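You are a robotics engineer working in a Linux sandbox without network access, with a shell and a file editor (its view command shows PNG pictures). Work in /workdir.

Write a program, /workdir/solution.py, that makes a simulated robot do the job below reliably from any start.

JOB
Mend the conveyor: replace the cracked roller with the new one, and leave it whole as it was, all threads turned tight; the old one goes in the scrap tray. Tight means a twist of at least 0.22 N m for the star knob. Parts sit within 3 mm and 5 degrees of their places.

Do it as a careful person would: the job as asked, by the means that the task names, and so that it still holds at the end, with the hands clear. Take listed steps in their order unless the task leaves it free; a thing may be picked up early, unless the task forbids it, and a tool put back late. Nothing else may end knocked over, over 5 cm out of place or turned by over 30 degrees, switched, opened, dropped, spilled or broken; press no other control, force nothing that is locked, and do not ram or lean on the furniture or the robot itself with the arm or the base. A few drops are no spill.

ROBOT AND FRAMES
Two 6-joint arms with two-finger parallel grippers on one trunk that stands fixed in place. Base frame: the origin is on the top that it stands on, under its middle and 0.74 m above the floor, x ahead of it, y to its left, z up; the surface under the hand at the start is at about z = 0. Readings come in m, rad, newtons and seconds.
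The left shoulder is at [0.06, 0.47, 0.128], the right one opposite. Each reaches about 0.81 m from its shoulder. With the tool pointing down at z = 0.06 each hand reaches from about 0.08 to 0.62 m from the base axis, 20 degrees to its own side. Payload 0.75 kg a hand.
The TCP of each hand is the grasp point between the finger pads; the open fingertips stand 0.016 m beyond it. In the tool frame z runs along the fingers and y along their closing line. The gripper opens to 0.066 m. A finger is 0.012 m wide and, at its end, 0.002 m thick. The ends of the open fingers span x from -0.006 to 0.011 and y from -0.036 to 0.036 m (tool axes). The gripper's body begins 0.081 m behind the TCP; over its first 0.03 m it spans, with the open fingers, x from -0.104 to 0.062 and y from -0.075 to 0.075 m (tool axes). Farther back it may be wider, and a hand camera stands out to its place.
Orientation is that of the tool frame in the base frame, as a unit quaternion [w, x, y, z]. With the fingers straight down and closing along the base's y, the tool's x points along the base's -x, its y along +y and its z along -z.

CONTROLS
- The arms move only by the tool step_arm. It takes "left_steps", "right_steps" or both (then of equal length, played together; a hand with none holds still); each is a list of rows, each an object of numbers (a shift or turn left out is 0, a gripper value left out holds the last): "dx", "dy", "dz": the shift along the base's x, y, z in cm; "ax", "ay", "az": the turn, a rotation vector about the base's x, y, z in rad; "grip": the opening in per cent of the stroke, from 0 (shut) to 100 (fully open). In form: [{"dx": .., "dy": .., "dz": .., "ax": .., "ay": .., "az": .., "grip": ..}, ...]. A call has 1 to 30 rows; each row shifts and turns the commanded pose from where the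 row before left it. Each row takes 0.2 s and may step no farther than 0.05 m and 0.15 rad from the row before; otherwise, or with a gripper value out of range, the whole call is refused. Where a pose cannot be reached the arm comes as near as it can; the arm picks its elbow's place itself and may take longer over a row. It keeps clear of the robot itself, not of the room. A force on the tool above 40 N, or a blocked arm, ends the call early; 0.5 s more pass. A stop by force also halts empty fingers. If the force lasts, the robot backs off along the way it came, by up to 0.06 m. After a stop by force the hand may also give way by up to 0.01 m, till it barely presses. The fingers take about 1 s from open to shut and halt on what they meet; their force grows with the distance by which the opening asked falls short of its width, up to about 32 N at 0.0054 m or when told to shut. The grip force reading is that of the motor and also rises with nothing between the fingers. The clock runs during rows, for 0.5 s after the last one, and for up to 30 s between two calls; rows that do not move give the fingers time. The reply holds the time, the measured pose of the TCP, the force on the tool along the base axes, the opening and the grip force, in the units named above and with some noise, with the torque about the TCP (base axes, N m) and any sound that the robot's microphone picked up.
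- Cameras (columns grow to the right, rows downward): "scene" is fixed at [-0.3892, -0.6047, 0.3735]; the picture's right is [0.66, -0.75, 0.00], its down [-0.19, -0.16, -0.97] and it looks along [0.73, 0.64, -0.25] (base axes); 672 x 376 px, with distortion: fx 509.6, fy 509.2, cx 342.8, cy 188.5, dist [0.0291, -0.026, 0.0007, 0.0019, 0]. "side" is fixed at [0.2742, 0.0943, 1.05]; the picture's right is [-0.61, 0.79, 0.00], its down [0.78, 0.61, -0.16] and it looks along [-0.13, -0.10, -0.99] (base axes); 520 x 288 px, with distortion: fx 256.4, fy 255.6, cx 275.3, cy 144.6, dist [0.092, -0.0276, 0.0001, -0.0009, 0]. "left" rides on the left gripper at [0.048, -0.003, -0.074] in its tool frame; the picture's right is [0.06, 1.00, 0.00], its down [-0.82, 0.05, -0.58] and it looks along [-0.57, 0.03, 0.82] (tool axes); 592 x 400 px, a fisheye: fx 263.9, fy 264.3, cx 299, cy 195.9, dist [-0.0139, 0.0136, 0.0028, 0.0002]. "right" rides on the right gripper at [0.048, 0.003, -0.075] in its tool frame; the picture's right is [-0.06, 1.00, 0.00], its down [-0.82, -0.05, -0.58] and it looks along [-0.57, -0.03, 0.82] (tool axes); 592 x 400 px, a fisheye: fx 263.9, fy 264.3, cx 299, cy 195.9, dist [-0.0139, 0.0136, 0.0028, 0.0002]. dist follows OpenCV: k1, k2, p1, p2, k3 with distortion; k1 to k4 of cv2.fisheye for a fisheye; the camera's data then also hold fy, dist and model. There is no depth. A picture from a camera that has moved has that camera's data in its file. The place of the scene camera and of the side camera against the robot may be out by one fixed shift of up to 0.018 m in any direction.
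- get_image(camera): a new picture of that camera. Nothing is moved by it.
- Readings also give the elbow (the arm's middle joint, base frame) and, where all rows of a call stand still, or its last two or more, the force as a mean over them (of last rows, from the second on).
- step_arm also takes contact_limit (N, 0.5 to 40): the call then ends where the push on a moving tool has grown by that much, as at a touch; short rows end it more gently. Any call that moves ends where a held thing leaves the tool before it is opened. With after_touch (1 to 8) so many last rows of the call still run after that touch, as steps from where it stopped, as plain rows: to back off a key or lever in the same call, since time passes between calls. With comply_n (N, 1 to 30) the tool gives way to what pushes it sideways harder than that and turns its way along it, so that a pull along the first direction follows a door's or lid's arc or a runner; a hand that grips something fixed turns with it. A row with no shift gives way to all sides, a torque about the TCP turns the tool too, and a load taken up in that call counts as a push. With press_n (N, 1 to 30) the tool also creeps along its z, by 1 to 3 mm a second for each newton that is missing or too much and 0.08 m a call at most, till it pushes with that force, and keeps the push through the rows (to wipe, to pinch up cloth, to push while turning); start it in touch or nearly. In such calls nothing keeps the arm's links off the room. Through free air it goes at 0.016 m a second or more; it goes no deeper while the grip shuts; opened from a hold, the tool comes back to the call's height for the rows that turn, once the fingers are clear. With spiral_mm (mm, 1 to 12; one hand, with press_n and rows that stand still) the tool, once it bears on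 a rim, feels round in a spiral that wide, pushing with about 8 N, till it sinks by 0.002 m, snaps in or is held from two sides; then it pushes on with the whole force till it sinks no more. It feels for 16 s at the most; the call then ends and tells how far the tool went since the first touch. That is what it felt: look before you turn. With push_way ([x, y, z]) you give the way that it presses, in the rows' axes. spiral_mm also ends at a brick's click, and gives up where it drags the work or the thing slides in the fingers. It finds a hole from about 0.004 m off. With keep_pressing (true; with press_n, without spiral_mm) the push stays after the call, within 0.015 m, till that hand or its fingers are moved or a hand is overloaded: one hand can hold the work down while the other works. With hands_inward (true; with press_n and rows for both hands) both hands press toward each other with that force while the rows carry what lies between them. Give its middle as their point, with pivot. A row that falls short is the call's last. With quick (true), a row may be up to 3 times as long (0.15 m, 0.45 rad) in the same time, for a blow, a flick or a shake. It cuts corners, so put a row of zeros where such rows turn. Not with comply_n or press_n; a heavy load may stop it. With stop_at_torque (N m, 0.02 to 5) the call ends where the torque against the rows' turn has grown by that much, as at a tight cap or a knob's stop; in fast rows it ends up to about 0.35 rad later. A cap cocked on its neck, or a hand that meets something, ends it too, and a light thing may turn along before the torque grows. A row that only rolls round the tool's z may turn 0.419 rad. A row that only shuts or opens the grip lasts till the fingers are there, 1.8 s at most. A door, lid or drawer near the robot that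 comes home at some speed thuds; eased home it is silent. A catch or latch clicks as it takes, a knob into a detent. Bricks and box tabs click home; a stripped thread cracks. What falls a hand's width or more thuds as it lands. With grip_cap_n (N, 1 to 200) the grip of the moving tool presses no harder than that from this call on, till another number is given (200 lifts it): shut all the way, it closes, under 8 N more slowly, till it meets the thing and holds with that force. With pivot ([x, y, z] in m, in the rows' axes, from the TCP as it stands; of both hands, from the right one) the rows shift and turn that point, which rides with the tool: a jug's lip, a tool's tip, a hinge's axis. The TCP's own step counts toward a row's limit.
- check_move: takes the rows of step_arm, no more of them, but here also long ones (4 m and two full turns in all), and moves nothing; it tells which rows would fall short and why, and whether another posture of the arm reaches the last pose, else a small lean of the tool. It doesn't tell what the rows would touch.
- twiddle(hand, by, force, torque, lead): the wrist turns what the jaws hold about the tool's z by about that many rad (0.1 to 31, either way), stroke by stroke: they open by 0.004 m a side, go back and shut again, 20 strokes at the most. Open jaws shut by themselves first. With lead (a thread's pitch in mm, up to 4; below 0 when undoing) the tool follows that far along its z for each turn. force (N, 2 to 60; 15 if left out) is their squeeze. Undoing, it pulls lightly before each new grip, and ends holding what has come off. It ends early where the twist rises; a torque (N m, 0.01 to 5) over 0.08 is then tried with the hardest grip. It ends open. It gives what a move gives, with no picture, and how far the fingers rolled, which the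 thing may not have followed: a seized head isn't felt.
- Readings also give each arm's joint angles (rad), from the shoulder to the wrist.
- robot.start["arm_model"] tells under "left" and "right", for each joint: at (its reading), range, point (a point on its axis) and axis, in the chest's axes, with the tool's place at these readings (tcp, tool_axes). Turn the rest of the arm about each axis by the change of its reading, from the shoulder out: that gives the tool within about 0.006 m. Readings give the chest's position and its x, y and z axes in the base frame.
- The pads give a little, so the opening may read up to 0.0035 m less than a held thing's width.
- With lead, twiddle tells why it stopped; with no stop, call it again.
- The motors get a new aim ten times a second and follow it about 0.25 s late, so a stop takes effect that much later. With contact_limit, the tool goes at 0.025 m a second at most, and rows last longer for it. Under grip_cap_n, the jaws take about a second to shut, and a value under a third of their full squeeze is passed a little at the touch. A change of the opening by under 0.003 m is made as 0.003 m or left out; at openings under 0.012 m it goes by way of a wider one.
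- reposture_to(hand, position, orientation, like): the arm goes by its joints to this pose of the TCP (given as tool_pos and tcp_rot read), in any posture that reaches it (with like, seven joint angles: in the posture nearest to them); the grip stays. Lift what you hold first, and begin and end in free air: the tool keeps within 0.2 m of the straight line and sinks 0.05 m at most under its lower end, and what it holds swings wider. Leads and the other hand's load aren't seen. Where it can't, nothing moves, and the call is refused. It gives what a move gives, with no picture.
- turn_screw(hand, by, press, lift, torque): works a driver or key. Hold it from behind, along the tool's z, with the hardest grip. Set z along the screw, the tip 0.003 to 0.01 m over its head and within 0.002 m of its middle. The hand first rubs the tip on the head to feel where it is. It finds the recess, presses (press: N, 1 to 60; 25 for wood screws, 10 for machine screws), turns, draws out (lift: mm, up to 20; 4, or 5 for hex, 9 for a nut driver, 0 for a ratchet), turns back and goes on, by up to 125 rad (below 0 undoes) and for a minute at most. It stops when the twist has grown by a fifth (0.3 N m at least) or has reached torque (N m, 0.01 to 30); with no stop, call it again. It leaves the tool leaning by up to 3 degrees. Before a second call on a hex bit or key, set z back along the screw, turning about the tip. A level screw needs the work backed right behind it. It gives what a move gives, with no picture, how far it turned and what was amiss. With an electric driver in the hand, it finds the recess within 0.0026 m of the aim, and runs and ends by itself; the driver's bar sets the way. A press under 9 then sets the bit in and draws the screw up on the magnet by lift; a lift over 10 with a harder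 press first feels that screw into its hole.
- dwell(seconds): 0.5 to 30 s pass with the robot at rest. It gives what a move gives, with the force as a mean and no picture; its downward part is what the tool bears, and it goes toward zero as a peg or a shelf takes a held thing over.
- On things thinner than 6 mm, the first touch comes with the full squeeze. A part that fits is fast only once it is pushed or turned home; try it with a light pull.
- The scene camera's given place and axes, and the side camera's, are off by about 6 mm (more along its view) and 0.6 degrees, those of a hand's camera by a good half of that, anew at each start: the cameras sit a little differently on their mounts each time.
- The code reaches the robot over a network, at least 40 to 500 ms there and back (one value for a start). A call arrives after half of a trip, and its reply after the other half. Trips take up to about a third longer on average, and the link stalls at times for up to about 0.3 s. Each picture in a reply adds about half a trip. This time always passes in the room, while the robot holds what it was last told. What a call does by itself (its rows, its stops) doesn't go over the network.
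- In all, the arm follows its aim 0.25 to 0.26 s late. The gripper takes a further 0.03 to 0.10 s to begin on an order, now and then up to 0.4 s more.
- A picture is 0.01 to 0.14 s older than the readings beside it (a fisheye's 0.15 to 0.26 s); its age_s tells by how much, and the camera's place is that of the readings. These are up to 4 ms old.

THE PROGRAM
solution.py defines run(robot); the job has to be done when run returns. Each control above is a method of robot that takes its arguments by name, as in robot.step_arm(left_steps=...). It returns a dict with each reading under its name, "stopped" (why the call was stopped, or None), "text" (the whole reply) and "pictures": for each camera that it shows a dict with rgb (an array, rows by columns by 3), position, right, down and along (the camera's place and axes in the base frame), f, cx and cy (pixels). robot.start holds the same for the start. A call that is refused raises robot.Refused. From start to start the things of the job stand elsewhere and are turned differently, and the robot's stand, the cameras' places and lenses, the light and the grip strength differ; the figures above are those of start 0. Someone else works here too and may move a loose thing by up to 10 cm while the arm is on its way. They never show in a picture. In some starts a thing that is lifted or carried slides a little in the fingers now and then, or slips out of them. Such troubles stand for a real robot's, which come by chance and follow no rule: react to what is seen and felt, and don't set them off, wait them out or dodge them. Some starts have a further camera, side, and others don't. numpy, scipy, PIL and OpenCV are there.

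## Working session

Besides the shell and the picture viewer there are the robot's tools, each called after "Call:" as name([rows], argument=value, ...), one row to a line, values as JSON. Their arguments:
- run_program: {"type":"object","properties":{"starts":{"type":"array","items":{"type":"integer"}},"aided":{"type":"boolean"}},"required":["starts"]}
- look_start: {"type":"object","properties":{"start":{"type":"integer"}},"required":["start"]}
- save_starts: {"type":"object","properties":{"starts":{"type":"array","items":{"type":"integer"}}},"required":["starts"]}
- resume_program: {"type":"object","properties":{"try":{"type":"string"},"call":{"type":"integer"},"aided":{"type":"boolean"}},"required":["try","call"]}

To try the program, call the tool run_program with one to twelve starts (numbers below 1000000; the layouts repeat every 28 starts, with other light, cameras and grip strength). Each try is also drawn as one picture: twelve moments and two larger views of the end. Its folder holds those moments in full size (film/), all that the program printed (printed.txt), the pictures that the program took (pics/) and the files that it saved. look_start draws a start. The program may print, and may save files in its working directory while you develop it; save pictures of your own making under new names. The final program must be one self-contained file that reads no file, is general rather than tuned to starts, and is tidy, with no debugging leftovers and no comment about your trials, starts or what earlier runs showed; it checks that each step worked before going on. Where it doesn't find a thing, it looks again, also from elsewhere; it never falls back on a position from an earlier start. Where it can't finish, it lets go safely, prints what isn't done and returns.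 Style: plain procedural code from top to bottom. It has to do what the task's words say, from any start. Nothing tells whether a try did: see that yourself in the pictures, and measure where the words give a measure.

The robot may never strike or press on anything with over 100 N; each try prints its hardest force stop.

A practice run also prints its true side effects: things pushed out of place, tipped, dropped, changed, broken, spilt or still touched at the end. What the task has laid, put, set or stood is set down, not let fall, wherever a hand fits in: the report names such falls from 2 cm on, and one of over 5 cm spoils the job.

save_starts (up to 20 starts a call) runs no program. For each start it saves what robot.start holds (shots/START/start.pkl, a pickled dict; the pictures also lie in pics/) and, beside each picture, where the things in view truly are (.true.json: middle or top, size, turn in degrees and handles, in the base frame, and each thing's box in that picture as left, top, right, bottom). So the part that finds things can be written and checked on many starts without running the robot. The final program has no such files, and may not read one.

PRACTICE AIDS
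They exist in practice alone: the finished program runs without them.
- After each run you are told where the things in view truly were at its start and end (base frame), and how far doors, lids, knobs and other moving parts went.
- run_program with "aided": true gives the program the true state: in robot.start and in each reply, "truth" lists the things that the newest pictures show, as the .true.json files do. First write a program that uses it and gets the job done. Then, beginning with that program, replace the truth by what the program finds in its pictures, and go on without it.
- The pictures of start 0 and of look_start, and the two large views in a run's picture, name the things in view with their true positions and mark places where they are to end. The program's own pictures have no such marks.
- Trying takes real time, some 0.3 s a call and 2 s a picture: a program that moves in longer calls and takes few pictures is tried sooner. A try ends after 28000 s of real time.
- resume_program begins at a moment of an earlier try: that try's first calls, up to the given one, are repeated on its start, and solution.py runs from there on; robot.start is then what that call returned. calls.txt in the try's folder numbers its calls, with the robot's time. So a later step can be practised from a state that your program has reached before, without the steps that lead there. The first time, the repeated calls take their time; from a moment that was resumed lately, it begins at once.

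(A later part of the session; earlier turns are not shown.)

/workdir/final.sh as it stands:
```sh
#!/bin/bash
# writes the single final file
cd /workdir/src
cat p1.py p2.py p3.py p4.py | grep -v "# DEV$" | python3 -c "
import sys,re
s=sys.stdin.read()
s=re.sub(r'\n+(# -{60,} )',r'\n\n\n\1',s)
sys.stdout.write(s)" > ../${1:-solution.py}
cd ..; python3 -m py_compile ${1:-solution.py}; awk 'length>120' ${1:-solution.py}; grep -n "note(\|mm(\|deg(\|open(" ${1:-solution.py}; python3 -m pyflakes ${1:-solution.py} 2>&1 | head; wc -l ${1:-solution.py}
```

```bash
cd /workdir && sed -n 760,1172p src/p4.py
```

```text
def lift(arm, height):
    move(arm, raised(pose(arm), height), .008, free=.003)
    check_hold(arm)


def grasp(arm, thing):
    """Takes a thing from its seat or from wherever it lies. A hold that fails is shunned the next time."""
    reach_over(arm, thing)
    T = plan_hold(arm, thing)
    thing.missed.append(T)
    if thing.state == 'loose':
        thing.state = 'lost'
    thing.in_hand = close_round(arm, thing, T) @ thing.in_hand
    note('grasped', thing.name, mm(arm.gap), job.reply[arm.name + '_grasp_force'])  # DEV
    start = pose(arm)
    move(arm, raised(start, thing.clear), .008, free=.003)
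    if pose(arm)[2, 3] < start[2, 3] + thing.clear / 3:
        raise Trouble(f'the {thing.name} does not lift')
    thing.state = 'held'
    check_hold(arm)
    thing.missed = []
    if thing.kind in RIGHTING:
        vars(thing).update(RIGHTING[thing.kind], place=None)
        lay_aside(arm, thing)
        raise Trouble(f'the {thing.name} had to be righted first')


def lower(arm, T, beyond):
    """Steps down to a pose, and that far beyond it, until the load bears. Gives the height left above the pose."""
    aim, unloaded = pose(arm)[2, 3] - T[2, 3], np.inf
    while True:
        aim -= .004
        stopped = move(arm, raised(T, aim), .005, free=.0022)
        check_hold(arm)
        left, unloaded = pose(arm)[2, 3] - T[2, 3], min(unloaded, arm.force[2])
        note('  lower', mm(aim), mm(apart(T, pose(arm))[:3]), arm.force)  # DEV
        if stopped or aim < -beyond or left - aim > .007 or (left - aim > .002 and arm.force[2] > unloaded + 6):
            return left


def let_go(arm, thing, state, at):
    thing.state, thing.pose = state, at
    play(arm, relax_rows(arm) + [grip_row(thing.opening)])
    if thing.kind == 'fallen guide':
        # Drawn off level, the upper finger tips it over.
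        move(arm, frame(pose(arm)[:3, 2] * [-.03, -.03, 0]) @ pose(arm), .006, free=.003)
    move(arm, backed(pose(arm), .045), .012, free=.006)


def righting_cost(arm, thing, T):
    """How awkward it will be to stand a knob up once it is laid down at this pose."""
    axis = moved(T, thing.solids)[0][1][:3, 2]
    if thing.colour != DARK or axis[2] > .9:
        return 0
    fallen, kind = level(T[:3, 3], np.arctan2(axis[1], axis[0])), KINDS['fallen knob']
    ways = [(fallen @ H, 0) for H, cost in kind['holds'] if not cost]
    return costs_of(arm, ways, hand_points(kind['opening']), thing).min()


def lay_costs(arm, thing, target):
    """The cost of each of the poses that come to the same for the held thing at a target."""
    ways = [(target @ S @ inv(thing.in_hand), cost + righting_cost(arm, thing, target @ S)) for S, cost in thing.turns]
    return costs_of(arm, ways, hand_points(thing.opening), thing)


def aim_load(arm, thing, target):
    c = lay_costs(arm, thing, target); note('aim', c.argmin(), 'of', len(c), 'cost', round(c.min(), 3), 'room', mm(job.room[c.argmin()]))  # DEV
    return target @ thing.turns[lay_costs(arm, thing, target).argmin()][0]


def set_down(arm, thing, target):
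    """Lowers the held thing until it rests, and lets go. Keeps it and tells so if it comes to rest too high."""
    T = target @ inv(thing.in_hand)
    move(arm, raised(T, .016), .008, free=.006, contact_limit=20)
    left = lower(arm, T, .02)
    note('laid', thing.name, mm(left))  # DEV
    if left > (.03 if thing.kind in RIGHTING and thing.kind != 'fallen guide' else .012):
        lift(arm, .03)
        return False
    at = pose(arm) @ thing.in_hand
    at = level(np.r_[at[:2, 3], target[2, 3]], heading(at))
    let_go(arm, thing, 'lost' if thing.kind in RIGHTING else 'loose', at)
    return True


def choose_place(arm, thing, reserved):
    """Finds a bare place on the table for a part, easy to reach and with room round it; tells whether there is one."""
    solids = obstacles(thing) + moved(job.conveyor, LEAFLET) + [s for t in reserved for s in moved(t.place, t.solids)]
    local, reach = put(inv(job.conveyor), FLOOR)[..., :2], length(GRID - arm.shoulder[:2])
    free = job.bare & (abs(local) < BENCH - [.03, .05]).all(-1) & (abs(local) > [.085, .125]).any(-1)
    for height in (.003, ROLLER_RADIUS):
        free &= clearance(FLOOR + [0, 0, height], solids) > .001
    free = cv2.distanceTransform(free.astype(np.uint8), cv2.DIST_L2, 5) * CELL
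    cells = np.argwhere((free > .01) & (reach > .2) & (reach < .55))
    at = FLOOR[tuple(cells.T)]
    above = np.min([clearance(at + [0, 0, z], solids) - r for z, r in ((.12, .04), (.17, .09), (.27, .09))], 0)
    cost = .02 * length(at - thing.seat[:3, 3]) + .2 * np.maximum(abs(reach[tuple(cells.T)] - .38) - .12, 0) \
        + .15 * np.maximum(.18 - clearance(at + [0, 0, .2], ROBOT[:2]), 0)
    places, held = [], thing.state == 'held'
    for yaw in np.radians([0, 30, -30, 60, -60, 90, -90]) if thing.colour == BLUE else (0,):
        start = level([0, 0, thing.rest], heading(thing.seat) + yaw)
        offsets = np.unique(np.round(put(start, footprint(thing))[:, :2] / CELL).astype(int), axis=0)
        index = np.clip(cells[:, None] + offsets, 0, np.array(free.shape) - 1)
        room = np.minimum(free[index[..., 0], index[..., 1]].min(1), above)
        merit = np.minimum(room, .028) - cost - .002 * abs(yaw) - (room < .008)
        # For a thing that is in the hand, several places are weighed by how the hand would get there.
        for _ in range(8 if held else 1):
            if merit.max(initial=-1) > -1:
                place = frame(at[merit.argmax()]) @ start
                places.append((merit.max() - (lay_costs(arm, thing, place).min() if held else 0), place))
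                merit[length(at - at[merit.argmax()]) < .05] = -1
    thing.place = max(places, key=lambda found: found[0], default=(0, None))[1]
    if thing.place is not None: note('place', thing.name, mm(thing.place[:2, 3]), deg(heading(thing.place)), 'merit', mm(max(p[0] for p in places)), len(places))  # DEV
    return thing.place is not None


def reserve_place(arm, thing):
    reserved = [t for t in job.things if t.place is not None and t.state == 'seated' and t is not thing]
    if not (choose_place(arm, thing, reserved) or choose_place(arm, thing, [])):
        raise Trouble(f'there is no room to lay the {thing.name}')


def place_is_bare(arm, thing):
    """Looks past the held thing whether anything has come to its place."""
    pic = picture(arm)
    measure_held(arm, pic, thing)
    taken = cv2.erode(coloured_cells(pic, in_the_way(pic))[0].astype(np.uint8), np.ones((5, 5))) > 0
    job.bare &= ~taken
    known = room_for([thing.place], surface_points(thing), solids_of('loose'))[0]
    return known > .005 and (clearance(FLOOR[taken] + [0, 0, .01], moved(thing.place, thing.solids)) > .02).all()


def lay_aside(arm, thing):
    """Lays the held thing at its place on the table, or at another if that will not do."""
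    for _ in range(4):
        if thing.place is None:
            reserve_place(arm, thing)
        target = aim_load(arm, thing, thing.place)
        if travel(arm, raised(target, .055) @ inv(thing.in_hand)) and place_is_bare(arm, thing) \
                and set_down(arm, thing, target):
            return
        note('PLACE TAKEN')  # DEV
        job.bare &= length(GRID - thing.place[:2, 3]) > .02
        thing.place = None
    raise Trouble(f'no bare place is found for the {thing.name}')


def bring_home(arm, thing, target):
    """Lowers the held thing onto or into its seat; where it stays too high, feels round for the hole or notch."""
    travel(arm, raised(target, thing.clear + .02) @ inv(thing.in_hand))
    measure_held(arm, located_picture(arm), thing)
    for _ in range(4):
        settle(arm, raised(target, thing.clear + .004) @ inv(thing.in_hand), .002, 3)
        measure_held(arm, located_picture(arm), thing)
        T = target @ inv(thing.in_hand)
        settle(arm, raised(T, thing.clear), .0007, free=.006)
        left = lower(arm, T, .003)
        note('home', thing.name, mm(left), mm(apart(target, pose(arm) @ thing.in_hand)[:3]))  # DEV
        if HOME < left < thing.rim + HOME:
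            play(arm, [row(np.zeros(6))] * 3, press_n=5, spiral_mm=3)
            check_hold(arm)
            T[:2, 3] = pose(arm)[:2, 3]
            left = lower(arm, T, .003)
            note('home FELT', thing.name, mm(left), mm(apart(target, pose(arm) @ thing.in_hand)[:3]))  # DEV
        if left < HOME:
            return
        lift(arm, thing.clear + .004 - left)
    raise Trouble(f'the {thing.name} does not go into its seat')


def sits_home(arm, thing):
    """Looks whether a part that was let go sits in its seat."""
    jaws(arm, OPEN)
    T, quality = measure(located_picture(arm, thing), thing, thing.seat, .003, .005)
    off = apart(thing.seat, T)
    note('check', thing.name, round(quality, 2), mm(off[:3]), deg(off[3:]))  # DEV
    return quality > .5 and length(off[:2]) < .003 and abs(off[2]) < .0035 \
        and (thing.kind == 'knob' or length(off[4:]) < .04)


# ---------------------------------------------------------------- the knobs

HALF_STROKE, THREAD_LENGTH = 2.8, .0062


def along_guide(arm, p):
    """Of the two tool poses here whose camera looks along the guide, the one wound back farther."""
    poses = [down(p, heading(job.conveyor) + a) for a in (-np.pi / 2, np.pi / 2)]
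    rolls = [joints_for(arm, T)[5] * arm.roll_sense for T in poses]
    return poses[np.argmin([r if abs(r) < ROLL_RANGE - .2 else 9 for r in rolls])]


def reach_knob(arm, knob):
    use(arm)
    jaws(arm, OPEN)
    travel(arm, along_guide(arm, put(knob.seat, [0, 0, KNOB_HEIGHT + .05])))


def regrip(arm, knob, angle):
    """Opens, rolls the wrist to this angle, centres the fingers on the knob's head and grips it."""
    if play(arm, relax_rows(arm) + [grip_row(knob.opening)] + relax_rows(arm, .003) + roll_rows(arm, angle)):
        raise Trouble(f'the fingers catch beside the {knob.name}')
    close_round(arm, knob, down(put(knob.pose, [0, 0, KNOB_GRIP]), heading(pose(arm)) + np.pi))


def turn_knob(arm, knob, to, step=.41, **options):
    """Rolls the wrist to this angle with the knob, and keeps count of its height on the thread."""
    before = roll(arm)
    stopped = play(arm, roll_rows(arm, to, step), **options)
    knob.rise = min(knob.rise - (roll(arm) - before) * THREAD_PITCH / (2 * np.pi), THREAD_LENGTH)
    knob.pose = raised(knob.seat, max(knob.rise, 0))
    note('turned', round(roll(arm) - before, 2), 'rise', mm(knob.rise), mm(put(inv(knob.seat), pose(arm)[:3, 3])), 'gap', mm(arm.gap), 'twist', round(arm.twist, 2), 'lag', mm((arm.aim - arm.q)[5] * arm.roll_sense), arm.force)  # DEV
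    return stopped


def comes_off(arm, knob):
    """Pulls lightly at the gripped knob, and lifts it off if it is free."""
    start = pose(arm)
    for pull in (.005, .011):
        move(arm, raised(start, pull), free=0)
        note('pull', mm(pull), mm(pose(arm)[2, 3] - start[2, 3]), arm.force)  # DEV
        if pose(arm)[2, 3] < start[2, 3] + pull / 2 or not holds(arm, knob):
            return False
    knob.state, knob.in_hand = 'held', inv(start) @ down(put(knob.pose, [0, 0, KNOB_GRIP]), heading(start) + np.pi) \
        @ inv(knob.holds[0][0])
    lift(arm, knob.clear - .008)
    return True


def unscrew(arm, knob):
    reach_knob(arm, knob)
    located_picture(arm)
    for _ in range(14):
        regrip(arm, knob, HALF_STROKE)
        turn_knob(arm, knob, -HALF_STROKE)
        if knob.rise > THREAD_LENGTH - .001 and comes_off(arm, knob):
            return
    raise Trouble(f'the {knob.name} does not come off')


def start_thread(arm, knob):
    """Sets the held knob on its stud and turns it until a light pull shows that the thread has taken."""
    start = raised(knob.seat, THREAD_LENGTH)
    for _ in range(4):
        T = along_guide(arm, put(start, [0, 0, KNOB_GRIP]))
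        bring_home(arm, knob, level(start[:3, 3], heading(T @ knob.in_hand)))
        knob.state, knob.rise = 'seated', THREAD_LENGTH
        turn_knob(arm, knob, HALF_STROKE, .2, stop_at_torque=.2)
        if not comes_off(arm, knob):
            return
    raise Trouble(f'the thread of the {knob.name} does not take')


def tighten(arm, knob):
    """Turns on in small steps. Tells whether the knob bore the full twist twice running."""
    firm = 0
    for n in range(20):
        turn_knob(arm, knob, arm.aim[5] * arm.roll_sense + (.015 if firm else .05))
        firm = firm + 1 if arm.twist > KNOB_TWIST else 0
        if firm == 2 or (n > 5 and arm.twist < .1):
            break
    return firm == 2


def screw_down(arm, knob):
    """Runs the knob down its thread, slowly near the end, and tightens it."""
    for _ in range(14):
        regrip(arm, knob, -HALF_STROKE)
        if turn_knob(arm, knob, HALF_STROKE, .41 if knob.rise > .002 else .15, stop_at_torque=.15):
            if roll(arm) > HALF_STROKE - .6:
                regrip(arm, knob, 0.)
            if tighten(arm, knob):
                play(arm, relax_rows(arm) + [grip_row(knob.opening)])
                return lift(arm, .045)
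    raise Trouble(f'the {knob.name} does not get tight')


# ---------------------------------------------------------------- the steps of the job

def take_off(thing):
    arm = job.fitter
    if thing.state == 'lost':
        search(arm, thing)
    if thing.pose[2, 3] > .008:
        (unscrew if thing.kind == 'knob' and thing.state == 'seated' else grasp)(arm, thing)
        lay_aside(arm, thing)


def lies_in_tray(arm, roller):
    inside = abs(put(inv(job.tray.pose), FLOOR)[..., :2]) < [.085, .045]
    area = table_view(picture(arm), .03)[0][inside.all(-1), roller.sought].sum() * CELL ** 2
    note('in tray', round(area * 1e4, 1))  # DEV
    return area > .0005


def scrap(roller):
    arm, tray = nearer_arm(job.tray.pose), job.tray
    grasp(arm, roller)
    for _ in range(5):
        # The tray is first seen from aside, where the roller does not hide it.
        away = unit(job.conveyor[:2, 3] - tray.pose[:2, 3])
        views = [(down(np.r_[tray.pose[:2, 3] + .15 * away, .19], np.arctan2(away[1], away[0]) + a), 0)
                 for a in (-1.5, 1.5)]
        travel(arm, views[choose(arm, views, hand_points(arm.gap), roller)][0])
        if not look_at(arm, tray):
            continue
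        inside = raised(tray.pose, TRAY_FLOOR + ROLLER_RADIUS)
        travel(arm, raised(aim_load(arm, roller, inside), .065) @ inv(roller.in_hand))
        measure_held(arm, picture(arm), roller)
        if look_at(arm, tray) and set_down(
                arm, roller, aim_load(arm, roller, raised(tray.pose, TRAY_FLOOR + ROLLER_RADIUS))):
            if lies_in_tray(arm, roller):
                return
            roller.state = 'lost'
            break
    raise Trouble(f'the {roller.name} is not in the {tray.name}')


def put_in(thing):
    arm = job.fitter if thing.colour == BLUE else nearer_arm(thing.pose, thing.seat)
    grasp(arm, thing)
    bring_home(arm, thing, aim_load(arm, thing, thing.seat))
    let_go(arm, thing, 'seated', thing.seat)
    if not sits_home(arm, thing):
        thing.state = 'lost'
        raise Trouble(f'the {thing.name} does not sit right')


def put_on(knob):
    arm = job.fitter
    if knob.state == 'seated':
        reach_knob(arm, knob)
        located_picture(arm, knob)
    else:
        grasp(arm, knob)
        start_thread(arm, knob)
    screw_down(arm, knob)
    reach_knob(arm, knob)
    if not sits_home(arm, knob) and knob.rise > .0015:
        take_off(knob)
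        raise Trouble(f'the {knob.name} was tight before it was down')


def free_hand(arm):
    """Lays aside what the hand holds or, failing that, sets it down right here; then opens and draws back."""
    thing = held_thing()
    if thing:
        try:
            lift(arm, .03)
            return lay_aside(arm, thing)
        except Trouble:
            if thing.state == 'held':
                lower(arm, raised(pose(arm), thing.rest - (pose(arm) @ thing.in_hand)[2, 3]), .01)
                thing.state, thing.pose = 'lost', pose(arm) @ thing.in_hand
    play(arm, relax_rows(arm) + [grip_row(min(OPEN, arm.gap + .012))])
    move(arm, backed(pose(arm), .05), .012, free=.006)


def persist(step, thing):
    """Does a step, and begins it anew after a trouble."""
    for attempt in range(8):
        try:
            note('=====', step.__name__, thing.name)  # DEV
            if attempt:
                free_hand(job.active)
            return step(thing)
        except Trouble as trouble:
            note('TROUBLE', trouble)  # DEV
            if attempt == 7:
                raise


def plan_job():
    """Finds all the things and gives the steps of the job."""
    old, pics = survey()
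    knobs, guides = [[t for t in job.things if t.kind == kind] for kind in ('knob', 'guide')]
    old.name, old.sought = 'cracked roller', BROWN
    # It only goes in the tray, so it may also be held aslant.
    old.holds = [(frame([x, 0, 0], turn([0, b, 0])) @ down([0, 0, .008]), 2 * abs(x) + .1 * abs(b))
                 for x in (0, -.02, .02) for b in np.radians([0, 12, -12, 24, -24, 34, -34])]
    new, job.tray = add_thing('new roller', 'roller', sought=YELLOW), add_thing('scrap tray', 'tray')
    new.seat = old.seat
    spot(pics, add_thing('cradle', 'cradle'), 0)
    for thing in (new, job.tray):
        if not spot(pics, thing):
            search(job.active, thing)
    job.fitter = nearer_arm(*[knob.seat for knob in knobs])
    # The far guide comes off last, so it gets the nearer place and neither is carried over the other.
    for thing in guides[::-1] + knobs:
        reserve_place(job.fitter, thing)
    return [(take_off, thing) for thing in knobs + guides] + [(scrap, old), (put_in, new)] \
        + [(put_in, guide) for guide in guides[::-1]] + [(put_on, knob) for knob in knobs[::-1]]


def run(robot):
    set_up(robot)
    job.conveyor, job.things, job.active = None, [], job.arms['right']
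    steps = None
    try:
        steps = plan_job()
        while steps:
            persist(*steps[0])
            steps.pop(0)
        print('The conveyor is mended.')
    except (Trouble, robot.Refused) as trouble:
        print(f'Given up: {trouble}. Not done:',
              ', '.join(f'{step.__name__} {thing.name}'.replace('_', ' ') for step, thing in steps or []) or 'all')
    try:
        if steps:
            free_hand(job.active)
        park(job.active)
    except (Trouble, robot.Refused) as trouble:
        print(f'The hand could not be cleared: {trouble}.')
```

```bash
cd /workdir && diff -r src old/src_044 | head; ./final.sh && cp solution.py old/solution_final_a.py
```

```text
Only in src: x11.py
python3.13: No module named pyflakes
1793 solution.py
```

Call:
run_program(starts=[204,205,206,207,208,209,210,211,212,213,214,215])

```text
start 204: the program ran to its end; ended at 742 s after 448 calls; force stops 0; side effects: none; picture: runs/046_start204/film.png
truly, at the start (base frame, m): yellow roller middle [0.28, 0.17, 0.046], turned -90.0 degrees; yellow roller middle [0.28, 0.11, 0.046], turned -90.0 degrees; new roller middle [0.36, -0.102, 0.016], turned -106.0 degrees; yellow roller middle [0.28, -0.01, 0.046], turned -90.0 degrees; side guide middle [0.35, 0.08, 0.063], turned -90.0 degrees; side guide middle [0.21, 0.08, 0.063], turned 90.0 degrees; star knob middle [0.352, 0.079, 0.075], turned -90.0 degrees; star knob middle [0.208, 0.079, 0.075], turned -90.0 degrees; cracked roller middle [0.28, 0.05, 0.046], turned -90.0 degrees; scrap top [0.25, 0.401, 0.004], turned -97.0 degrees; leaflet middle [0.548, 0.124, 0.133], turned -91.0 degrees; scrap tray middle [0.25, 0.401, 0.018], turned -97.0 degrees
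truly, at the end (base frame, m): yellow roller middle [0.28, 0.17, 0.046], turned -90.0 degrees; yellow roller middle [0.28, 0.11, 0.046], turned -90.0 degrees; new roller middle [0.28, 0.05, 0.045], turned -90.0 degrees; yellow roller middle [0.28, -0.01, 0.046], turned -90.0 degrees; side guide middle [0.35, 0.08, 0.063], turned -90.0 degrees; side guide middle [0.21, 0.08, 0.063], turned 90.0 degrees; star knob middle [0.353, 0.081, 0.075], turned 60.0 degrees; star knob middle [0.209, 0.08, 0.075], turned -16.0 degrees; cracked roller middle [0.248, 0.4, 0.02], turned -7.0 degrees; scrap top [0.251, 0.401, 0.004], turned -97.0 degrees; scrap tray middle [0.251, 0.401, 0.018], turned -97.0 degrees; leaflet middle [0.548, 0.124, 0.133], turned -91.0 degrees
The conveyor is mended.

start 205: the program ran to its end; ended at 851 s after 489 calls; force stops 0; side effects: none; picture: runs/046_start205/film.png
truly, at the start (base frame, m): yellow roller middle [0.33, 0.02, 0.046], turned -90.0 degrees; yellow roller middle [0.33, -0.04, 0.046], turned -90.0 degrees; new roller middle [0.351, -0.376, 0.016], turned -135.0 degrees; yellow roller middle [0.33, -0.16, 0.046], turned -90.0 degrees; side guide middle [0.4, -0.07, 0.063], turned -90.0 degrees; side guide middle [0.26, -0.07, 0.063], turned 90.0 degrees; star knob middle [0.402, -0.071, 0.075], turned -90.0 degrees; star knob middle [0.258, -0.071, 0.075], turned -90.0 degrees; cracked roller middle [0.33, -0.1, 0.046], turned -90.0 degrees; scrap top [0.28, 0.232, 0.004], turned -86.0 degrees; scrap tray middle [0.28, 0.232, 0.018], turned -86.0 degrees; leaflet middle [0.607, -0.16, 0.133], turned -84.0 degrees
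truly, at the end (base frame, m): yellow roller middle [0.33, 0.02, 0.046], turned -90.0 degrees; yellow roller middle [0.33, -0.04, 0.046], turned -90.0 degrees; new roller middle [0.33, -0.1, 0.045], turned -90.0 degrees; yellow roller middle [0.33, -0.16, 0.046], turned -90.0 degrees; side guide middle [0.4, -0.07, 0.063], turned -90.0 degrees; side guide middle [0.26, -0.07, 0.063], turned 90.0 degrees; star knob middle [0.403, -0.07, 0.075], turned -14.0 degrees; star knob middle [0.259, -0.07, 0.075], turned -13.0 degrees; cracked roller middle [0.281, 0.23, 0.02], turned 3.0 degrees; scrap top [0.28, 0.232, 0.004], turned -86.0 degrees; scrap tray middle [0.28, 0.232, 0.018], turned -86.0 degrees; leaflet middle [0.607, -0.16, 0.133], turned -84.0 degrees
The conveyor is mended.

start 206: the program ran to its end; ended at 750 s after 453 calls; force stops 0; side effects: none; picture: runs/046_start206/film.png
truly, at the start (base frame, m): yellow roller middle [0.28, 0.02, 0.046], turned -90.0 degrees; yellow roller middle [0.28, -0.04, 0.046], turned -90.0 degrees; new roller middle [0.43, -0.137, 0.016], turned -179.0 degrees; yellow roller middle [0.28, -0.16, 0.046], turned -90.0 degrees; side guide middle [0.35, -0.07, 0.063], turned -90.0 degrees; side guide middle [0.21, -0.07, 0.063], turned 90.0 degrees; star knob middle [0.352, -0.071, 0.075], turned -90.0 degrees; star knob middle [0.208, -0.071, 0.075], turned -90.0 degrees; cracked roller middle [0.28, -0.1, 0.046], turned -90.0 degrees; scrap top [0.343, 0.256, 0.004], turned -99.0 degrees; scrap tray middle [0.343, 0.256, 0.018], turned -99.0 degrees; leaflet middle [0.59, -0.106, 0.133], turned -87.0 degrees
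truly, at the end (base frame, m): yellow roller middle [0.28, 0.02, 0.046], turned -90.0 degrees; yellow roller middle [0.28, -0.04, 0.046], turned -90.0 degrees; new roller middle [0.281, -0.1, 0.045], turned 90.0 degrees; yellow roller middle [0.28, -0.16, 0.046], turned -90.0 degrees; side guide middle [0.35, -0.07, 0.063], turned -90.0 degrees; side guide middle [0.21, -0.07, 0.063], turned 90.0 degrees; star knob middle [0.352, -0.071, 0.075], turned -85.0 degrees; star knob middle [0.209, -0.07, 0.075], turned -13.0 degrees; cracked roller middle [0.345, 0.256, 0.02], turned 171.0 degrees; scrap top [0.343, 0.256, 0.004], turned -99.0 degrees; scrap tray middle [0.343, 0.256, 0.018], turned -99.0 degrees; leaflet middle [0.59, -0.106, 0.133], turned -87.0 degrees
The conveyor is mended.

start 207: the program ran to its end; ended at 802 s after 477 calls; force stops 0; side effects: none; picture: runs/046_start207/film.png
truly, at the start (base frame, m): yellow roller middle [0.18, 0.07, 0.046], turned -90.0 degrees; yellow roller middle [0.18, 0.01, 0.046], turned -90.0 degrees; new roller middle [0.302, -0.07, 0.016], turned 179.0 degrees; yellow roller middle [0.18, -0.11, 0.046], turned -90.0 degrees; side guide middle [0.25, -0.02, 0.063], turned -90.0 degrees; side guide middle [0.11, -0.02, 0.063], turned 90.0 degrees; star knob middle [0.252, -0.021, 0.075], turned -90.0 degrees; star knob middle [0.108, -0.021, 0.075], turned -90.0 degrees; cracked roller middle [0.18, -0.05, 0.046], turned -90.0 degrees; scrap top [0.268, 0.211, 0.004], turned -117.0 degrees; leaflet middle [0.446, -0.15, 0.133], turned -92.0 degrees; scrap tray middle [0.268, 0.211, 0.018], turned -117.0 degrees
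truly, at the end (base frame, m): yellow roller middle [0.18, 0.07, 0.046], turned -90.0 degrees; yellow roller middle [0.18, 0.01, 0.046], turned -90.0 degrees; new roller middle [0.181, -0.05, 0.045], turned 90.0 degrees; yellow roller middle [0.18, -0.11, 0.046], turned -90.0 degrees; side guide middle [0.25, -0.019, 0.063], turned -90.0 degrees; side guide middle [0.11, -0.02, 0.063], turned 90.0 degrees; star knob middle [0.252, -0.021, 0.075], turned -83.0 degrees; star knob middle [0.109, -0.02, 0.075], turned -12.0 degrees; cracked roller middle [0.271, 0.207, 0.02], turned -28.0 degrees; scrap top [0.268, 0.211, 0.004], turned -117.0 degrees; leaflet middle [0.446, -0.15, 0.133], turned -92.0 degrees; scrap tray middle [0.268, 0.211, 0.018], turned -117.0 degrees
The conveyor is mended.

start 208: the program ran to its end; ended at 814 s after 511 calls; force stops 0; side effects: none; picture: runs/046_start208/film.png
truly, at the start (base frame, m): yellow roller middle [0.33, -0.03, 0.046], turned -90.0 degrees; yellow roller middle [0.33, -0.09, 0.046], turned -90.0 degrees; new roller middle [0.483, -0.194, 0.016], turned -3.0 degrees; yellow roller middle [0.33, -0.21, 0.046], turned -90.0 degrees; side guide middle [0.4, -0.12, 0.063], turned -90.0 degrees; side guide middle [0.26, -0.12, 0.063], turned 90.0 degrees; star knob middle [0.402, -0.121, 0.075], turned -90.0 degrees; star knob middle [0.258, -0.121, 0.075], turned -90.0 degrees; cracked roller middle [0.33, -0.15, 0.046], turned -90.0 degrees; scrap top [0.303, 0.165, 0.004], turned -80.0 degrees; scrap tray middle [0.303, 0.165, 0.018], turned -80.0 degrees; leaflet middle [0.632, -0.198, 0.133], turned -91.0 degrees
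truly, at the end (base frame, m): yellow roller middle [0.33, -0.03, 0.046], turned -90.0 degrees; yellow roller middle [0.33, -0.09, 0.045], turned -90.0 degrees; new roller middle [0.33, -0.15, 0.045], turned -90.0 degrees; yellow roller middle [0.33, -0.21, 0.046], turned -90.0 degrees; side guide middle [0.4, -0.119, 0.063], turned -90.0 degrees; side guide middle [0.26, -0.12, 0.063], turned 90.0 degrees; star knob middle [0.403, -0.12, 0.075], turned -13.0 degrees; star knob middle [0.258, -0.121, 0.075], turned -86.0 degrees; cracked roller middle [0.305, 0.161, 0.02], turned -170.0 degrees; scrap top [0.303, 0.165, 0.004], turned -80.0 degrees; scrap tray middle [0.303, 0.165, 0.018], turned -80.0 degrees; leaflet middle [0.632, -0.198, 0.133], turned -91.0 degrees
The conveyor is mended.

start 209: the program ran to its end; ended at 738 s after 476 calls; force stops 0; side effects: none; picture: runs/046_start209/film.png
truly, at the start (base frame, m): yellow roller middle [0.28, 0.07, 0.046], turned -90.0 degrees; yellow roller middle [0.28, 0.01, 0.046], turned -90.0 degrees; new roller middle [0.299, -0.187, 0.016], turned 75.0 degrees; yellow roller middle [0.28, -0.11, 0.046], turned -90.0 degrees; side guide middle [0.35, -0.02, 0.063], turned -90.0 degrees; side guide middle [0.21, -0.02, 0.063], turned 90.0 degrees; star knob middle [0.352, -0.021, 0.075], turned -90.0 degrees; star knob middle [0.208, -0.021, 0.075], turned -90.0 degrees; cracked roller middle [0.28, -0.05, 0.046], turned -90.0 degrees; scrap top [0.364, 0.227, 0.004], turned -95.0 degrees; scrap tray middle [0.364, 0.227, 0.018], turned -95.0 degrees; leaflet middle [0.564, 0.004, 0.133], turned -95.0 degrees
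truly, at the end (base frame, m): yellow roller middle [0.28, 0.07, 0.046], turned -90.0 degrees; yellow roller middle [0.28, 0.01, 0.046], turned -90.0 degrees; new roller middle [0.281, -0.05, 0.045], turned 90.0 degrees; yellow roller middle [0.28, -0.11, 0.046], turned -90.0 degrees; side guide middle [0.35, -0.02, 0.063], turned -90.0 degrees; side guide middle [0.21, -0.02, 0.063], turned 90.0 degrees; star knob middle [0.352, -0.021, 0.075], turned -81.0 degrees; star knob middle [0.209, -0.02, 0.075], turned -13.0 degrees; cracked roller middle [0.37, 0.229, 0.02], turned 175.0 degrees; scrap top [0.364, 0.227, 0.004], turned -95.0 degrees; scrap tray middle [0.364, 0.227, 0.018], turned -95.0 degrees
The conveyor is mended.

start 210: the program ran to its end; ended at 780 s after 446 calls; force stops 0; side effects: none; picture: runs/046_start210/film.png
truly, at the start (base frame, m): yellow roller middle [0.23, 0.12, 0.046], turned -90.0 degrees; yellow roller middle [0.23, 0.06, 0.046], turned -90.0 degrees; new roller middle [0.282, -0.156, 0.016], turned 78.0 degrees; yellow roller middle [0.23, -0.06, 0.046], turned -90.0 degrees; side guide middle [0.3, 0.03, 0.063], turned -90.0 degrees; side guide middle [0.16, 0.03, 0.063], turned 90.0 degrees; star knob middle [0.302, 0.029, 0.075], turned -90.0 degrees; star knob middle [0.158, 0.029, 0.075], turned -90.0 degrees; cracked roller middle [0.23, 0.0, 0.046], turned -90.0 degrees; scrap top [0.399, 0.3, 0.004], turned -60.0 degrees; leaflet middle [0.504, -0.056, 0.133], turned -93.0 degrees; scrap tray middle [0.399, 0.3, 0.018], turned -60.0 degrees
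truly, at the end (base frame, m): yellow roller middle [0.23, 0.12, 0.046], turned -90.0 degrees; yellow roller middle [0.23, 0.06, 0.046], turned -90.0 degrees; new roller middle [0.23, 0.0, 0.045], turned 90.0 degrees; yellow roller middle [0.23, -0.06, 0.046], turned -90.0 degrees; side guide middle [0.3, 0.031, 0.063], turned -90.0 degrees; side guide middle [0.16, 0.03, 0.063], turned 90.0 degrees; star knob middle [0.301, 0.031, 0.075], turned 132.0 degrees; star knob middle [0.157, 0.03, 0.075], turned 169.0 degrees; cracked roller middle [0.404, 0.299, 0.02], turned -151.0 degrees; scrap top [0.399, 0.3, 0.004], turned -60.0 degrees; scrap tray middle [0.399, 0.3, 0.018], turned -60.0 degrees; leaflet middle [0.504, -0.056, 0.133], turned -93.0 degrees
The conveyor is mended.

start 211: the program ran to its end; ended at 824 s after 473 calls; force stops 0; side effects: none; picture: runs/046_start211/film.png
truly, at the start (base frame, m): yellow roller middle [0.28, 0.07, 0.046], turned -90.0 degrees; yellow roller middle [0.28, 0.01, 0.046], turned -90.0 degrees; new roller middle [0.251, -0.319, 0.016], turned 75.0 degrees; yellow roller middle [0.28, -0.11, 0.046], turned -90.0 degrees; side guide middle [0.35, -0.02, 0.063], turned -90.0 degrees; side guide middle [0.21, -0.02, 0.063], turned 90.0 degrees; star knob middle [0.352, -0.021, 0.075], turned -90.0 degrees; star knob middle [0.208, -0.021, 0.075], turned -90.0 degrees; cracked roller middle [0.28, -0.05, 0.046], turned -90.0 degrees; scrap top [0.31, 0.311, 0.004], turned -56.0 degrees; leaflet middle [0.547, -0.048, 0.133], turned -91.0 degrees; scrap tray middle [0.31, 0.311, 0.018], turned -56.0 degrees
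truly, at the end (base frame, m): yellow roller middle [0.28, 0.07, 0.046], turned -90.0 degrees; yellow roller middle [0.28, 0.01, 0.046], turned -90.0 degrees; new roller middle [0.28, -0.05, 0.045], turned 90.0 degrees; yellow roller middle [0.28, -0.11, 0.046], turned -90.0 degrees; side guide middle [0.35, -0.02, 0.063], turned -90.0 degrees; side guide middle [0.21, -0.02, 0.063], turned 90.0 degrees; star knob middle [0.353, -0.02, 0.075], turned -13.0 degrees; star knob middle [0.209, -0.02, 0.075], turned -10.0 degrees; cracked roller middle [0.315, 0.311, 0.02], turned -146.0 degrees; scrap top [0.311, 0.311, 0.004], turned -56.0 degrees; scrap tray middle [0.311, 0.311, 0.018], turned -56.0 degrees; leaflet middle [0.547, -0.048, 0.133], turned -91.0 degrees
The conveyor is mended.

start 212: the program ran to its end; ended at 763 s after 464 calls; force stops 0; side effects: none; picture: runs/046_start212/film.png
truly, at the start (base frame, m): yellow roller middle [0.18, 0.02, 0.046], turned -90.0 degrees; yellow roller middle [0.18, -0.04, 0.046], turned -90.0 degrees; new roller middle [0.209, -0.415, 0.016], turned -120.0 degrees; yellow roller middle [0.18, -0.16, 0.046], turned -90.0 degrees; side guide middle [0.25, -0.07, 0.063], turned -90.0 degrees; side guide middle [0.11, -0.07, 0.063], turned 90.0 degrees; star knob middle [0.252, -0.071, 0.075], turned -90.0 degrees; star knob middle [0.108, -0.071, 0.075], turned -90.0 degrees; cracked roller middle [0.18, -0.1, 0.046], turned -90.0 degrees; scrap top [0.168, 0.19, 0.004], turned -91.0 degrees; leaflet middle [0.452, -0.081, 0.133], turned -88.0 degrees; scrap tray middle [0.168, 0.19, 0.018], turned -91.0 degrees
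truly, at the end (base frame, m): yellow roller middle [0.18, 0.02, 0.046], turned -90.0 degrees; yellow roller middle [0.18, -0.04, 0.046], turned -90.0 degrees; new roller middle [0.18, -0.1, 0.045], turned -90.0 degrees; yellow roller middle [0.18, -0.16, 0.046], turned -90.0 degrees; side guide middle [0.25, -0.07, 0.063], turned -90.0 degrees; side guide middle [0.11, -0.07, 0.063], turned 90.0 degrees; star knob middle [0.253, -0.07, 0.075], turned -10.0 degrees; star knob middle [0.109, -0.07, 0.075], turned -12.0 degrees; cracked roller middle [0.168, 0.193, 0.02], turned 180.0 degrees; scrap top [0.168, 0.19, 0.004], turned -91.0 degrees; scrap tray middle [0.168, 0.19, 0.018], turned -91.0 degrees; leaflet middle [0.452, -0.081, 0.133], turned -88.0 degrees
The conveyor is mended.

start 213: the program ran to its end; ended at 921 s after 500 calls; force stops 0; side effects: none; picture: runs/046_start213/film.png
truly, at the start (base frame, m): yellow roller middle [0.28, 0.12, 0.046], turned -90.0 degrees; yellow roller middle [0.28, 0.06, 0.046], turned -90.0 degrees; new roller middle [0.374, -0.306, 0.016], turned 46.0 degrees; yellow roller middle [0.28, -0.06, 0.046], turned -90.0 degrees; side guide middle [0.35, 0.03, 0.063], turned -90.0 degrees; side guide middle [0.21, 0.03, 0.063], turned 90.0 degrees; star knob middle [0.352, 0.029, 0.075], turned -90.0 degrees; star knob middle [0.208, 0.029, 0.075], turned -90.0 degrees; cracked roller middle [0.28, 0.0, 0.046], turned -90.0 degrees; scrap top [0.329, 0.35, 0.004], turned -80.0 degrees; scrap tray middle [0.329, 0.35, 0.018], turned -80.0 degrees; leaflet middle [0.545, 0.044, 0.133], turned -91.0 degrees
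truly, at the end (base frame, m): yellow roller middle [0.28, 0.12, 0.046], turned -90.0 degrees; yellow roller middle [0.28, 0.06, 0.046], turned -90.0 degrees; new roller middle [0.28, 0.0, 0.046], turned 90.0 degrees; yellow roller middle [0.28, -0.06, 0.046], turned -90.0 degrees; side guide middle [0.35, 0.03, 0.063], turned -90.0 degrees; side guide middle [0.21, 0.03, 0.063], turned 90.0 degrees; star knob middle [0.351, 0.031, 0.075], turned 132.0 degrees; star knob middle [0.209, 0.03, 0.075], turned -11.0 degrees; cracked roller middle [0.327, 0.347, 0.02], turned -171.0 degrees; scrap top [0.329, 0.35, 0.004], turned -80.0 degrees; scrap tray middle [0.329, 0.35, 0.018], turned -80.0 degrees; leaflet middle [0.545, 0.044, 0.133], turned -91.0 degrees
The conveyor is mended.

start 214: the program ran to its end; ended at 885 s after 508 calls; force stops 0; side effects: none; picture: runs/046_start214/film.png
truly, at the start (base frame, m): yellow roller middle [0.28, 0.07, 0.046], turned -90.0 degrees; yellow roller middle [0.28, 0.01, 0.046], turned -90.0 degrees; new roller middle [0.106, -0.281, 0.016], turned 122.0 degrees; yellow roller middle [0.28, -0.11, 0.046], turned -90.0 degrees; side guide middle [0.35, -0.02, 0.063], turned -90.0 degrees; side guide middle [0.21, -0.02, 0.063], turned 90.0 degrees; star knob middle [0.352, -0.021, 0.075], turned -90.0 degrees; star knob middle [0.208, -0.021, 0.075], turned -90.0 degrees; cracked roller middle [0.28, -0.05, 0.046], turned -90.0 degrees; scrap top [0.4, 0.228, 0.004], turned -61.0 degrees; leaflet middle [0.564, -0.163, 0.133], turned -83.0 degrees; scrap tray middle [0.4, 0.228, 0.018], turned -61.0 degrees
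truly, at the end (base frame, m): yellow roller middle [0.28, 0.07, 0.046], turned -90.0 degrees; yellow roller middle [0.28, 0.01, 0.046], turned -90.0 degrees; new roller middle [0.281, -0.05, 0.045], turned 90.0 degrees; yellow roller middle [0.28, -0.11, 0.046], turned -90.0 degrees; side guide middle [0.35, -0.02, 0.063], turned -90.0 degrees; side guide middle [0.21, -0.02, 0.063], turned 90.0 degrees; star knob middle [0.352, -0.021, 0.075], turned -100.0 degrees; star knob middle [0.209, -0.019, 0.075], turned 63.0 degrees; cracked roller middle [0.405, 0.226, 0.02], turned -151.0 degrees; scrap top [0.4, 0.228, 0.004], turned -61.0 degrees; scrap tray middle [0.4, 0.228, 0.018], turned -61.0 degrees; leaflet middle [0.564, -0.163, 0.133], turned -83.0 degrees
The conveyor is mended.

start 215: the program ran to its end; ended at 884 s after 469 calls; force stops 0; side effects: none; picture: runs/046_start215/film.png
truly, at the start (base frame, m): yellow roller middle [0.28, 0.12, 0.046], turned -90.0 degrees; yellow roller middle [0.28, 0.06, 0.046], turned -90.0 degrees; new roller middle [0.142, 0.013, 0.016], turned 6.0 degrees; yellow roller middle [0.28, -0.06, 0.046], turned -90.0 degrees; side guide middle [0.35, 0.03, 0.063], turned -90.0 degrees; side guide middle [0.21, 0.03, 0.063], turned 90.0 degrees; star knob middle [0.352, 0.029, 0.075], turned -90.0 degrees; star knob middle [0.208, 0.029, 0.075], turned -90.0 degrees; cracked roller middle [0.28, 0.0, 0.046], turned -90.0 degrees; scrap top [0.345, 0.356, 0.004], turned -62.0 degrees; scrap tray middle [0.345, 0.356, 0.018], turned -62.0 degrees; leaflet middle [0.571, 0.052, 0.133], turned -84.0 degrees
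truly, at the end (base frame, m): yellow roller middle [0.28, 0.12, 0.046], turned -90.0 degrees; yellow roller middle [0.28, 0.06, 0.046], turned -90.0 degrees; new roller middle [0.281, 0.0, 0.046], turned 90.0 degrees; yellow roller middle [0.28, -0.06, 0.046], turned -90.0 degrees; side guide middle [0.35, 0.03, 0.063], turned -90.0 degrees; side guide middle [0.21, 0.03, 0.063], turned 90.0 degrees; star knob middle [0.351, 0.031, 0.075], turned 143.0 degrees; star knob middle [0.209, 0.03, 0.075], turned -12.0 degrees; cracked roller middle [0.341, 0.359, 0.02], turned -153.0 degrees; scrap top [0.345, 0.356, 0.004], turned -62.0 degrees; scrap tray middle [0.345, 0.356, 0.018], turned -62.0 degrees; leaflet middle [0.571, 0.052, 0.133], turned -84.0 degrees
The conveyor is mended.
```

View /workdir/runs/046_start210/film.png

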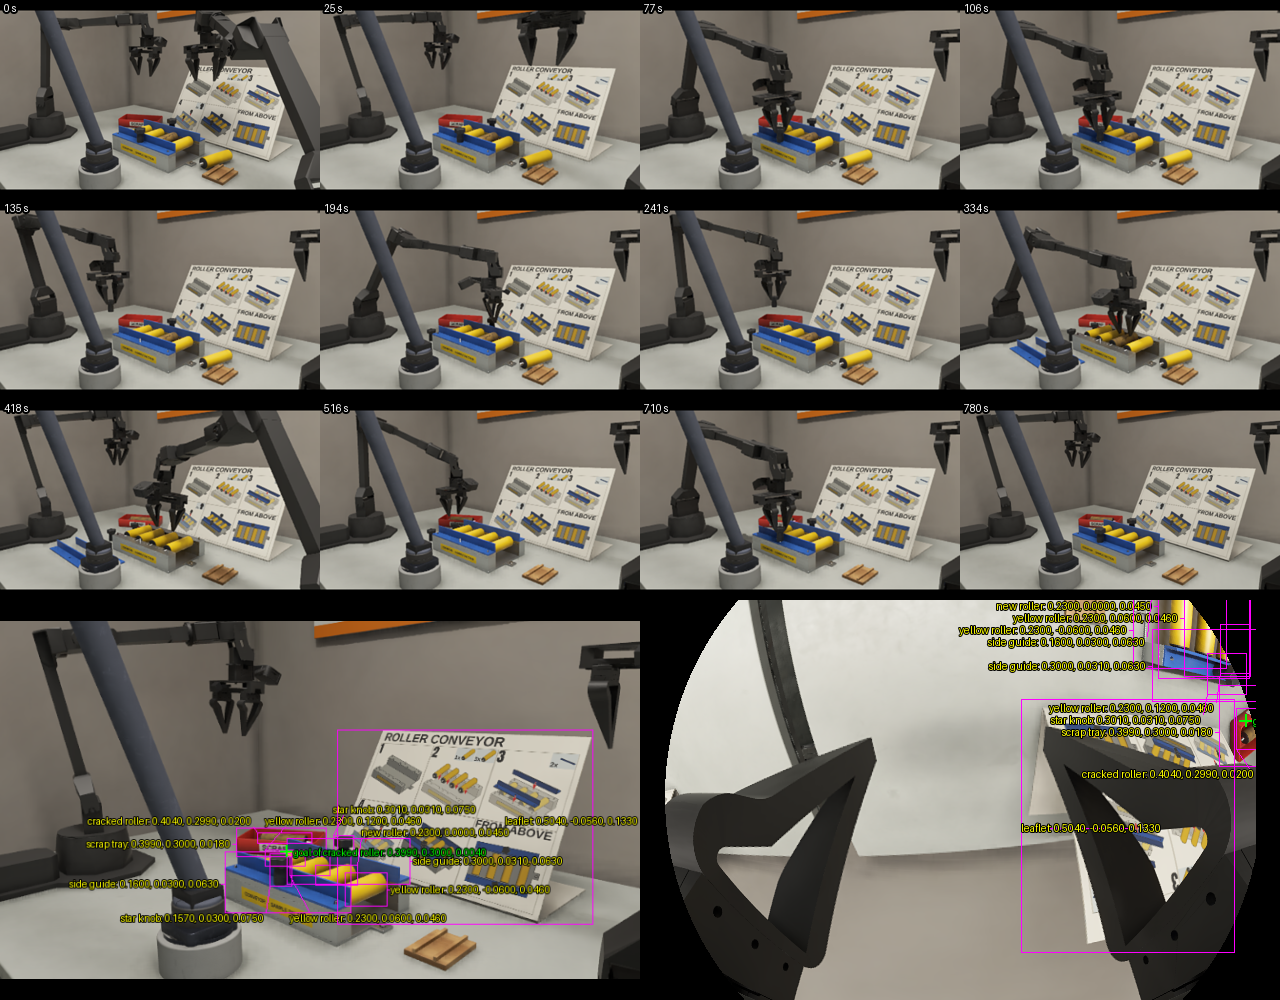

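```bash
cd /workdir && ls runs/046_start210 && tail -30 runs/046_start210/calls.txt | cut -c1-260; cat src/x11.py; cat src/devlib.py | head -80
```

```text
calls.txt
film
film.png
pics
printed.txt
solution.py
417 720.1 s step_arm
418 721.3 s step_arm
419 724.8 s step_arm
420 729.1 s step_arm
421 730.2 s step_arm
422 731.4 s step_arm
423 735.3 s step_arm
424 739.6 s step_arm
425 740.7 s step_arm
426 741.8 s step_arm
427 748.5 s step_arm
428 750.7 s step_arm
429 755.0 s step_arm
430 756.1 s step_arm
431 757.4 s step_arm
432 761.7 s step_arm
433 762.6 s reposture_to
434 763.5 s step_arm
435 764.3 s step_arm
436 765.2 s step_arm
437 766.1 s step_arm
438 766.9 s step_arm
439 768.2 s step_arm
440 770.5 s step_arm
441 771.5 s step_arm
442 772.4 s reposture_to
443 775.1 s step_arm
444 775.3 s get_image
445 776.5 s reposture_to
446 780.0 s step_arm
# fault injection: a knob is let go at a random moment of its way between its seat and its place
def drop_on_way(arm,thing,T,rs):
    sync(arm);way=plan_way(arm,T);marks=[pose(arm)]+way
    cost=np.array([length(apart(a,b)[:3])/.025+length(apart(a,b)[3:])/.13+3 for a,b in zip(marks,marks[1:])])
    cost[0]*=.5;i=rs.choice(len(way),p=cost/cost.sum())
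    for F in way[:i]: move(arm,F,.025)
    rows=rows_to(arm,joints_for(arm,way[i])+arm.sag,.025);k=rs.randint(len(rows))
    rows=rows[:k+2];rows[k]=dict(rows[k],**grip_row(arm.gap+.006))
    play(arm,rows);sync(arm)
    thing.state,thing.pose='lost',pose(arm)@thing.in_hand
    note('INJECT drop',thing.name,'leg',i,'of',len(way),mm(put(inv(job.conveyor),thing.pose[:3,3])))
    raise Trouble('injected')
_done=[];SEED=5;CAP=1350
def cycle(k):
    def step(t):
        arm=job.fitter
        if k not in _done:
            rs=np.random.RandomState(int(abs(job.conveyor[:2,3].sum())*1e6)%100000+k+SEED)
            if t.state=='seated':
                unscrew(arm,t);_done.append(k)
                drop_on_way(arm,t,raised(aim_load(arm,t,t.place),.055)@inv(t.in_hand),rs)
            grasp(arm,t);_done.append(k)
            drop_on_way(arm,t,along_guide(arm,put(t.seat,[0,0,KNOB_GRIP+.045])),rs)
        if t.state=='lost': search(arm,t)
        note('FOUND',t.name,t.kind,t.state,mm(put(inv(job.conveyor),t.pose[:3,3])),[(x['centre'],x['tilt']) for x in job.robot.truth if x['name']=='star knob'])
        if t.state=='seated': return
        grasp(arm,t);lay_aside(arm,t);note('RECOVERED',t.name)
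    return step
def persist(step, thing):
    for attempt in range(8):
        try:
            if attempt: free_hand(job.active)
            return step(thing)
        except Trouble as trouble:
            note('TROUBLE', trouble)
            if attempt == 7 or 'not found' in str(trouble): raise
def breakaway(arm,knob,what):
    reach_knob(arm,knob);located_picture(arm);regrip(arm,knob,1.)
    r=[]
    for _ in range(22):
        play(arm,roll_rows(arm,arm.aim[5]*arm.roll_sense-.025)+[row(np.zeros(6))]*2);r.append(round(-arm.twist,2))
        if len(r)>8 and r[-1]<.08 and max(r)>.15: break
    note('BREAKAWAY',what,max(r),r)
    turn_knob(arm,knob,-1.5)
def run(robot):
    set_up(robot)
    job.conveyor, job.things, job.active = None, [], job.arms['right']
    s=plan_job();bad=[]
    t=s[0][1];breakaway(job.fitter,t,'as found');screw_down(job.fitter,t);breakaway(job.fitter,t,'as tightened')
    for k in range(6):
        if len(_kept)>75 or _time.time()-job.robot.t0>950: break
        t=s[k%2][1]
        if t.name in bad: continue
        try: persist(cycle(k),t)
        except Trouble as e:
            note('NOT RECOVERED',t.name,e,[(mm(put(inv(job.conveyor),x['centre'])),x['tilt']) for x in job.robot.truth if x['name']=='star knob']);bad.append(t.name);free_hand(job.active)
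    park(job.active)

# ---- development only
import pickle as _pk, glob as _glob, os as _os, time as _time
from PIL import Image as _Im
RESUME=None
CAP=globals().get("CAP",5000)
_out=[]
def note(*a):
    if not _out: _out.append(open('o.txt','w'))
    print(len(getattr(job.robot,'calls',[])),round(job.reply['time'],1),*a,file=_out[0],flush=True)
def mm(v): return np.round(np.array(v)*1000,1).tolist()
def deg(v): return np.round(np.degrees(v),1).tolist()
_kept=[]
def keep(arm,pic):
    assert len(_kept)<110,'too many pictures'
    _kept.append(dict(call=len(job.robot.calls),file=job.robot.calls[-1][3][arm.name],hand=arm.name,frame=pic['frame'],mount=arm.mount,gap=arm.gap,read=arm.read,q=arm.q))
    pic['kept']=_kept[-1]
class _Rec:
    def __init__(s,robot):
        s.robot=robot;s.Refused=robot.Refused;s.calls=[];s.old=[];s.start=robot.start;s.t0=_time.time();s.truth=[]
        if RESUME:
            d=_pk.load(open(f'/workdir/runs/{RESUME[0]}/rec.pkl','rb'));s.start=d['start'];s.old=d['calls'][:RESUME[1]]
    def __getattr__(s,name):
        def call(**kw):
            k=len(s.calls)
            assert _time.time()-s.t0<CAP,'time cap'
            if k<len(s.old):
                n,okw,r,files=s.old[k];assert n==name,(k,n,name)
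                s.calls.append((n,okw,r,files))
                if isinstance(r,str): raise s.Refused(r)
                r=dict(r);r['pictures']={c:dict(p,rgb=np.array(_Im.open(files[c]).convert('RGB'))) for c,p in r.get('pictures',{}).items()}
                s.truth=r.get('truth',s.truth)
                return r
            try: r=getattr(s.robot,name)(**kw)
            except s.Refused as e:
                s.calls.append((name,kw,str(e),{}));raise
            files={c:_os.path.abspath(max(_glob.glob(f'pics/*_{c}.png'),key=lambda f:int(f[5:].split('_')[0]))) for c in r.get('pictures',{})}
            s.calls.append((name,kw,dict(r,pictures={c:{a:b for a,b in p.items() if a!='rgb'} for c,p in r.get('pictures',{}).items()}),files))
            s.truth=r.get('truth',s.truth)
            if 'sound' in r.get('text','') or 'heard' in r.get('text',''): note('SOUND',[l for l in r['text'].split('\n') if 'sound' in l or 'heard' in l])
            return r
        return call
_run=run
def run(robot):
    r=_Rec(robot)
    try: _run(r)
    finally:
        _pk.dump(dict(start=r.start,calls=r.calls,kept=_kept),open('rec.pkl','wb'))
        print('real',round(_time.time()-r.t0),'cpu',round(_time.process_time()),'pics',sum(len(c[3]) for c in r.calls))
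```

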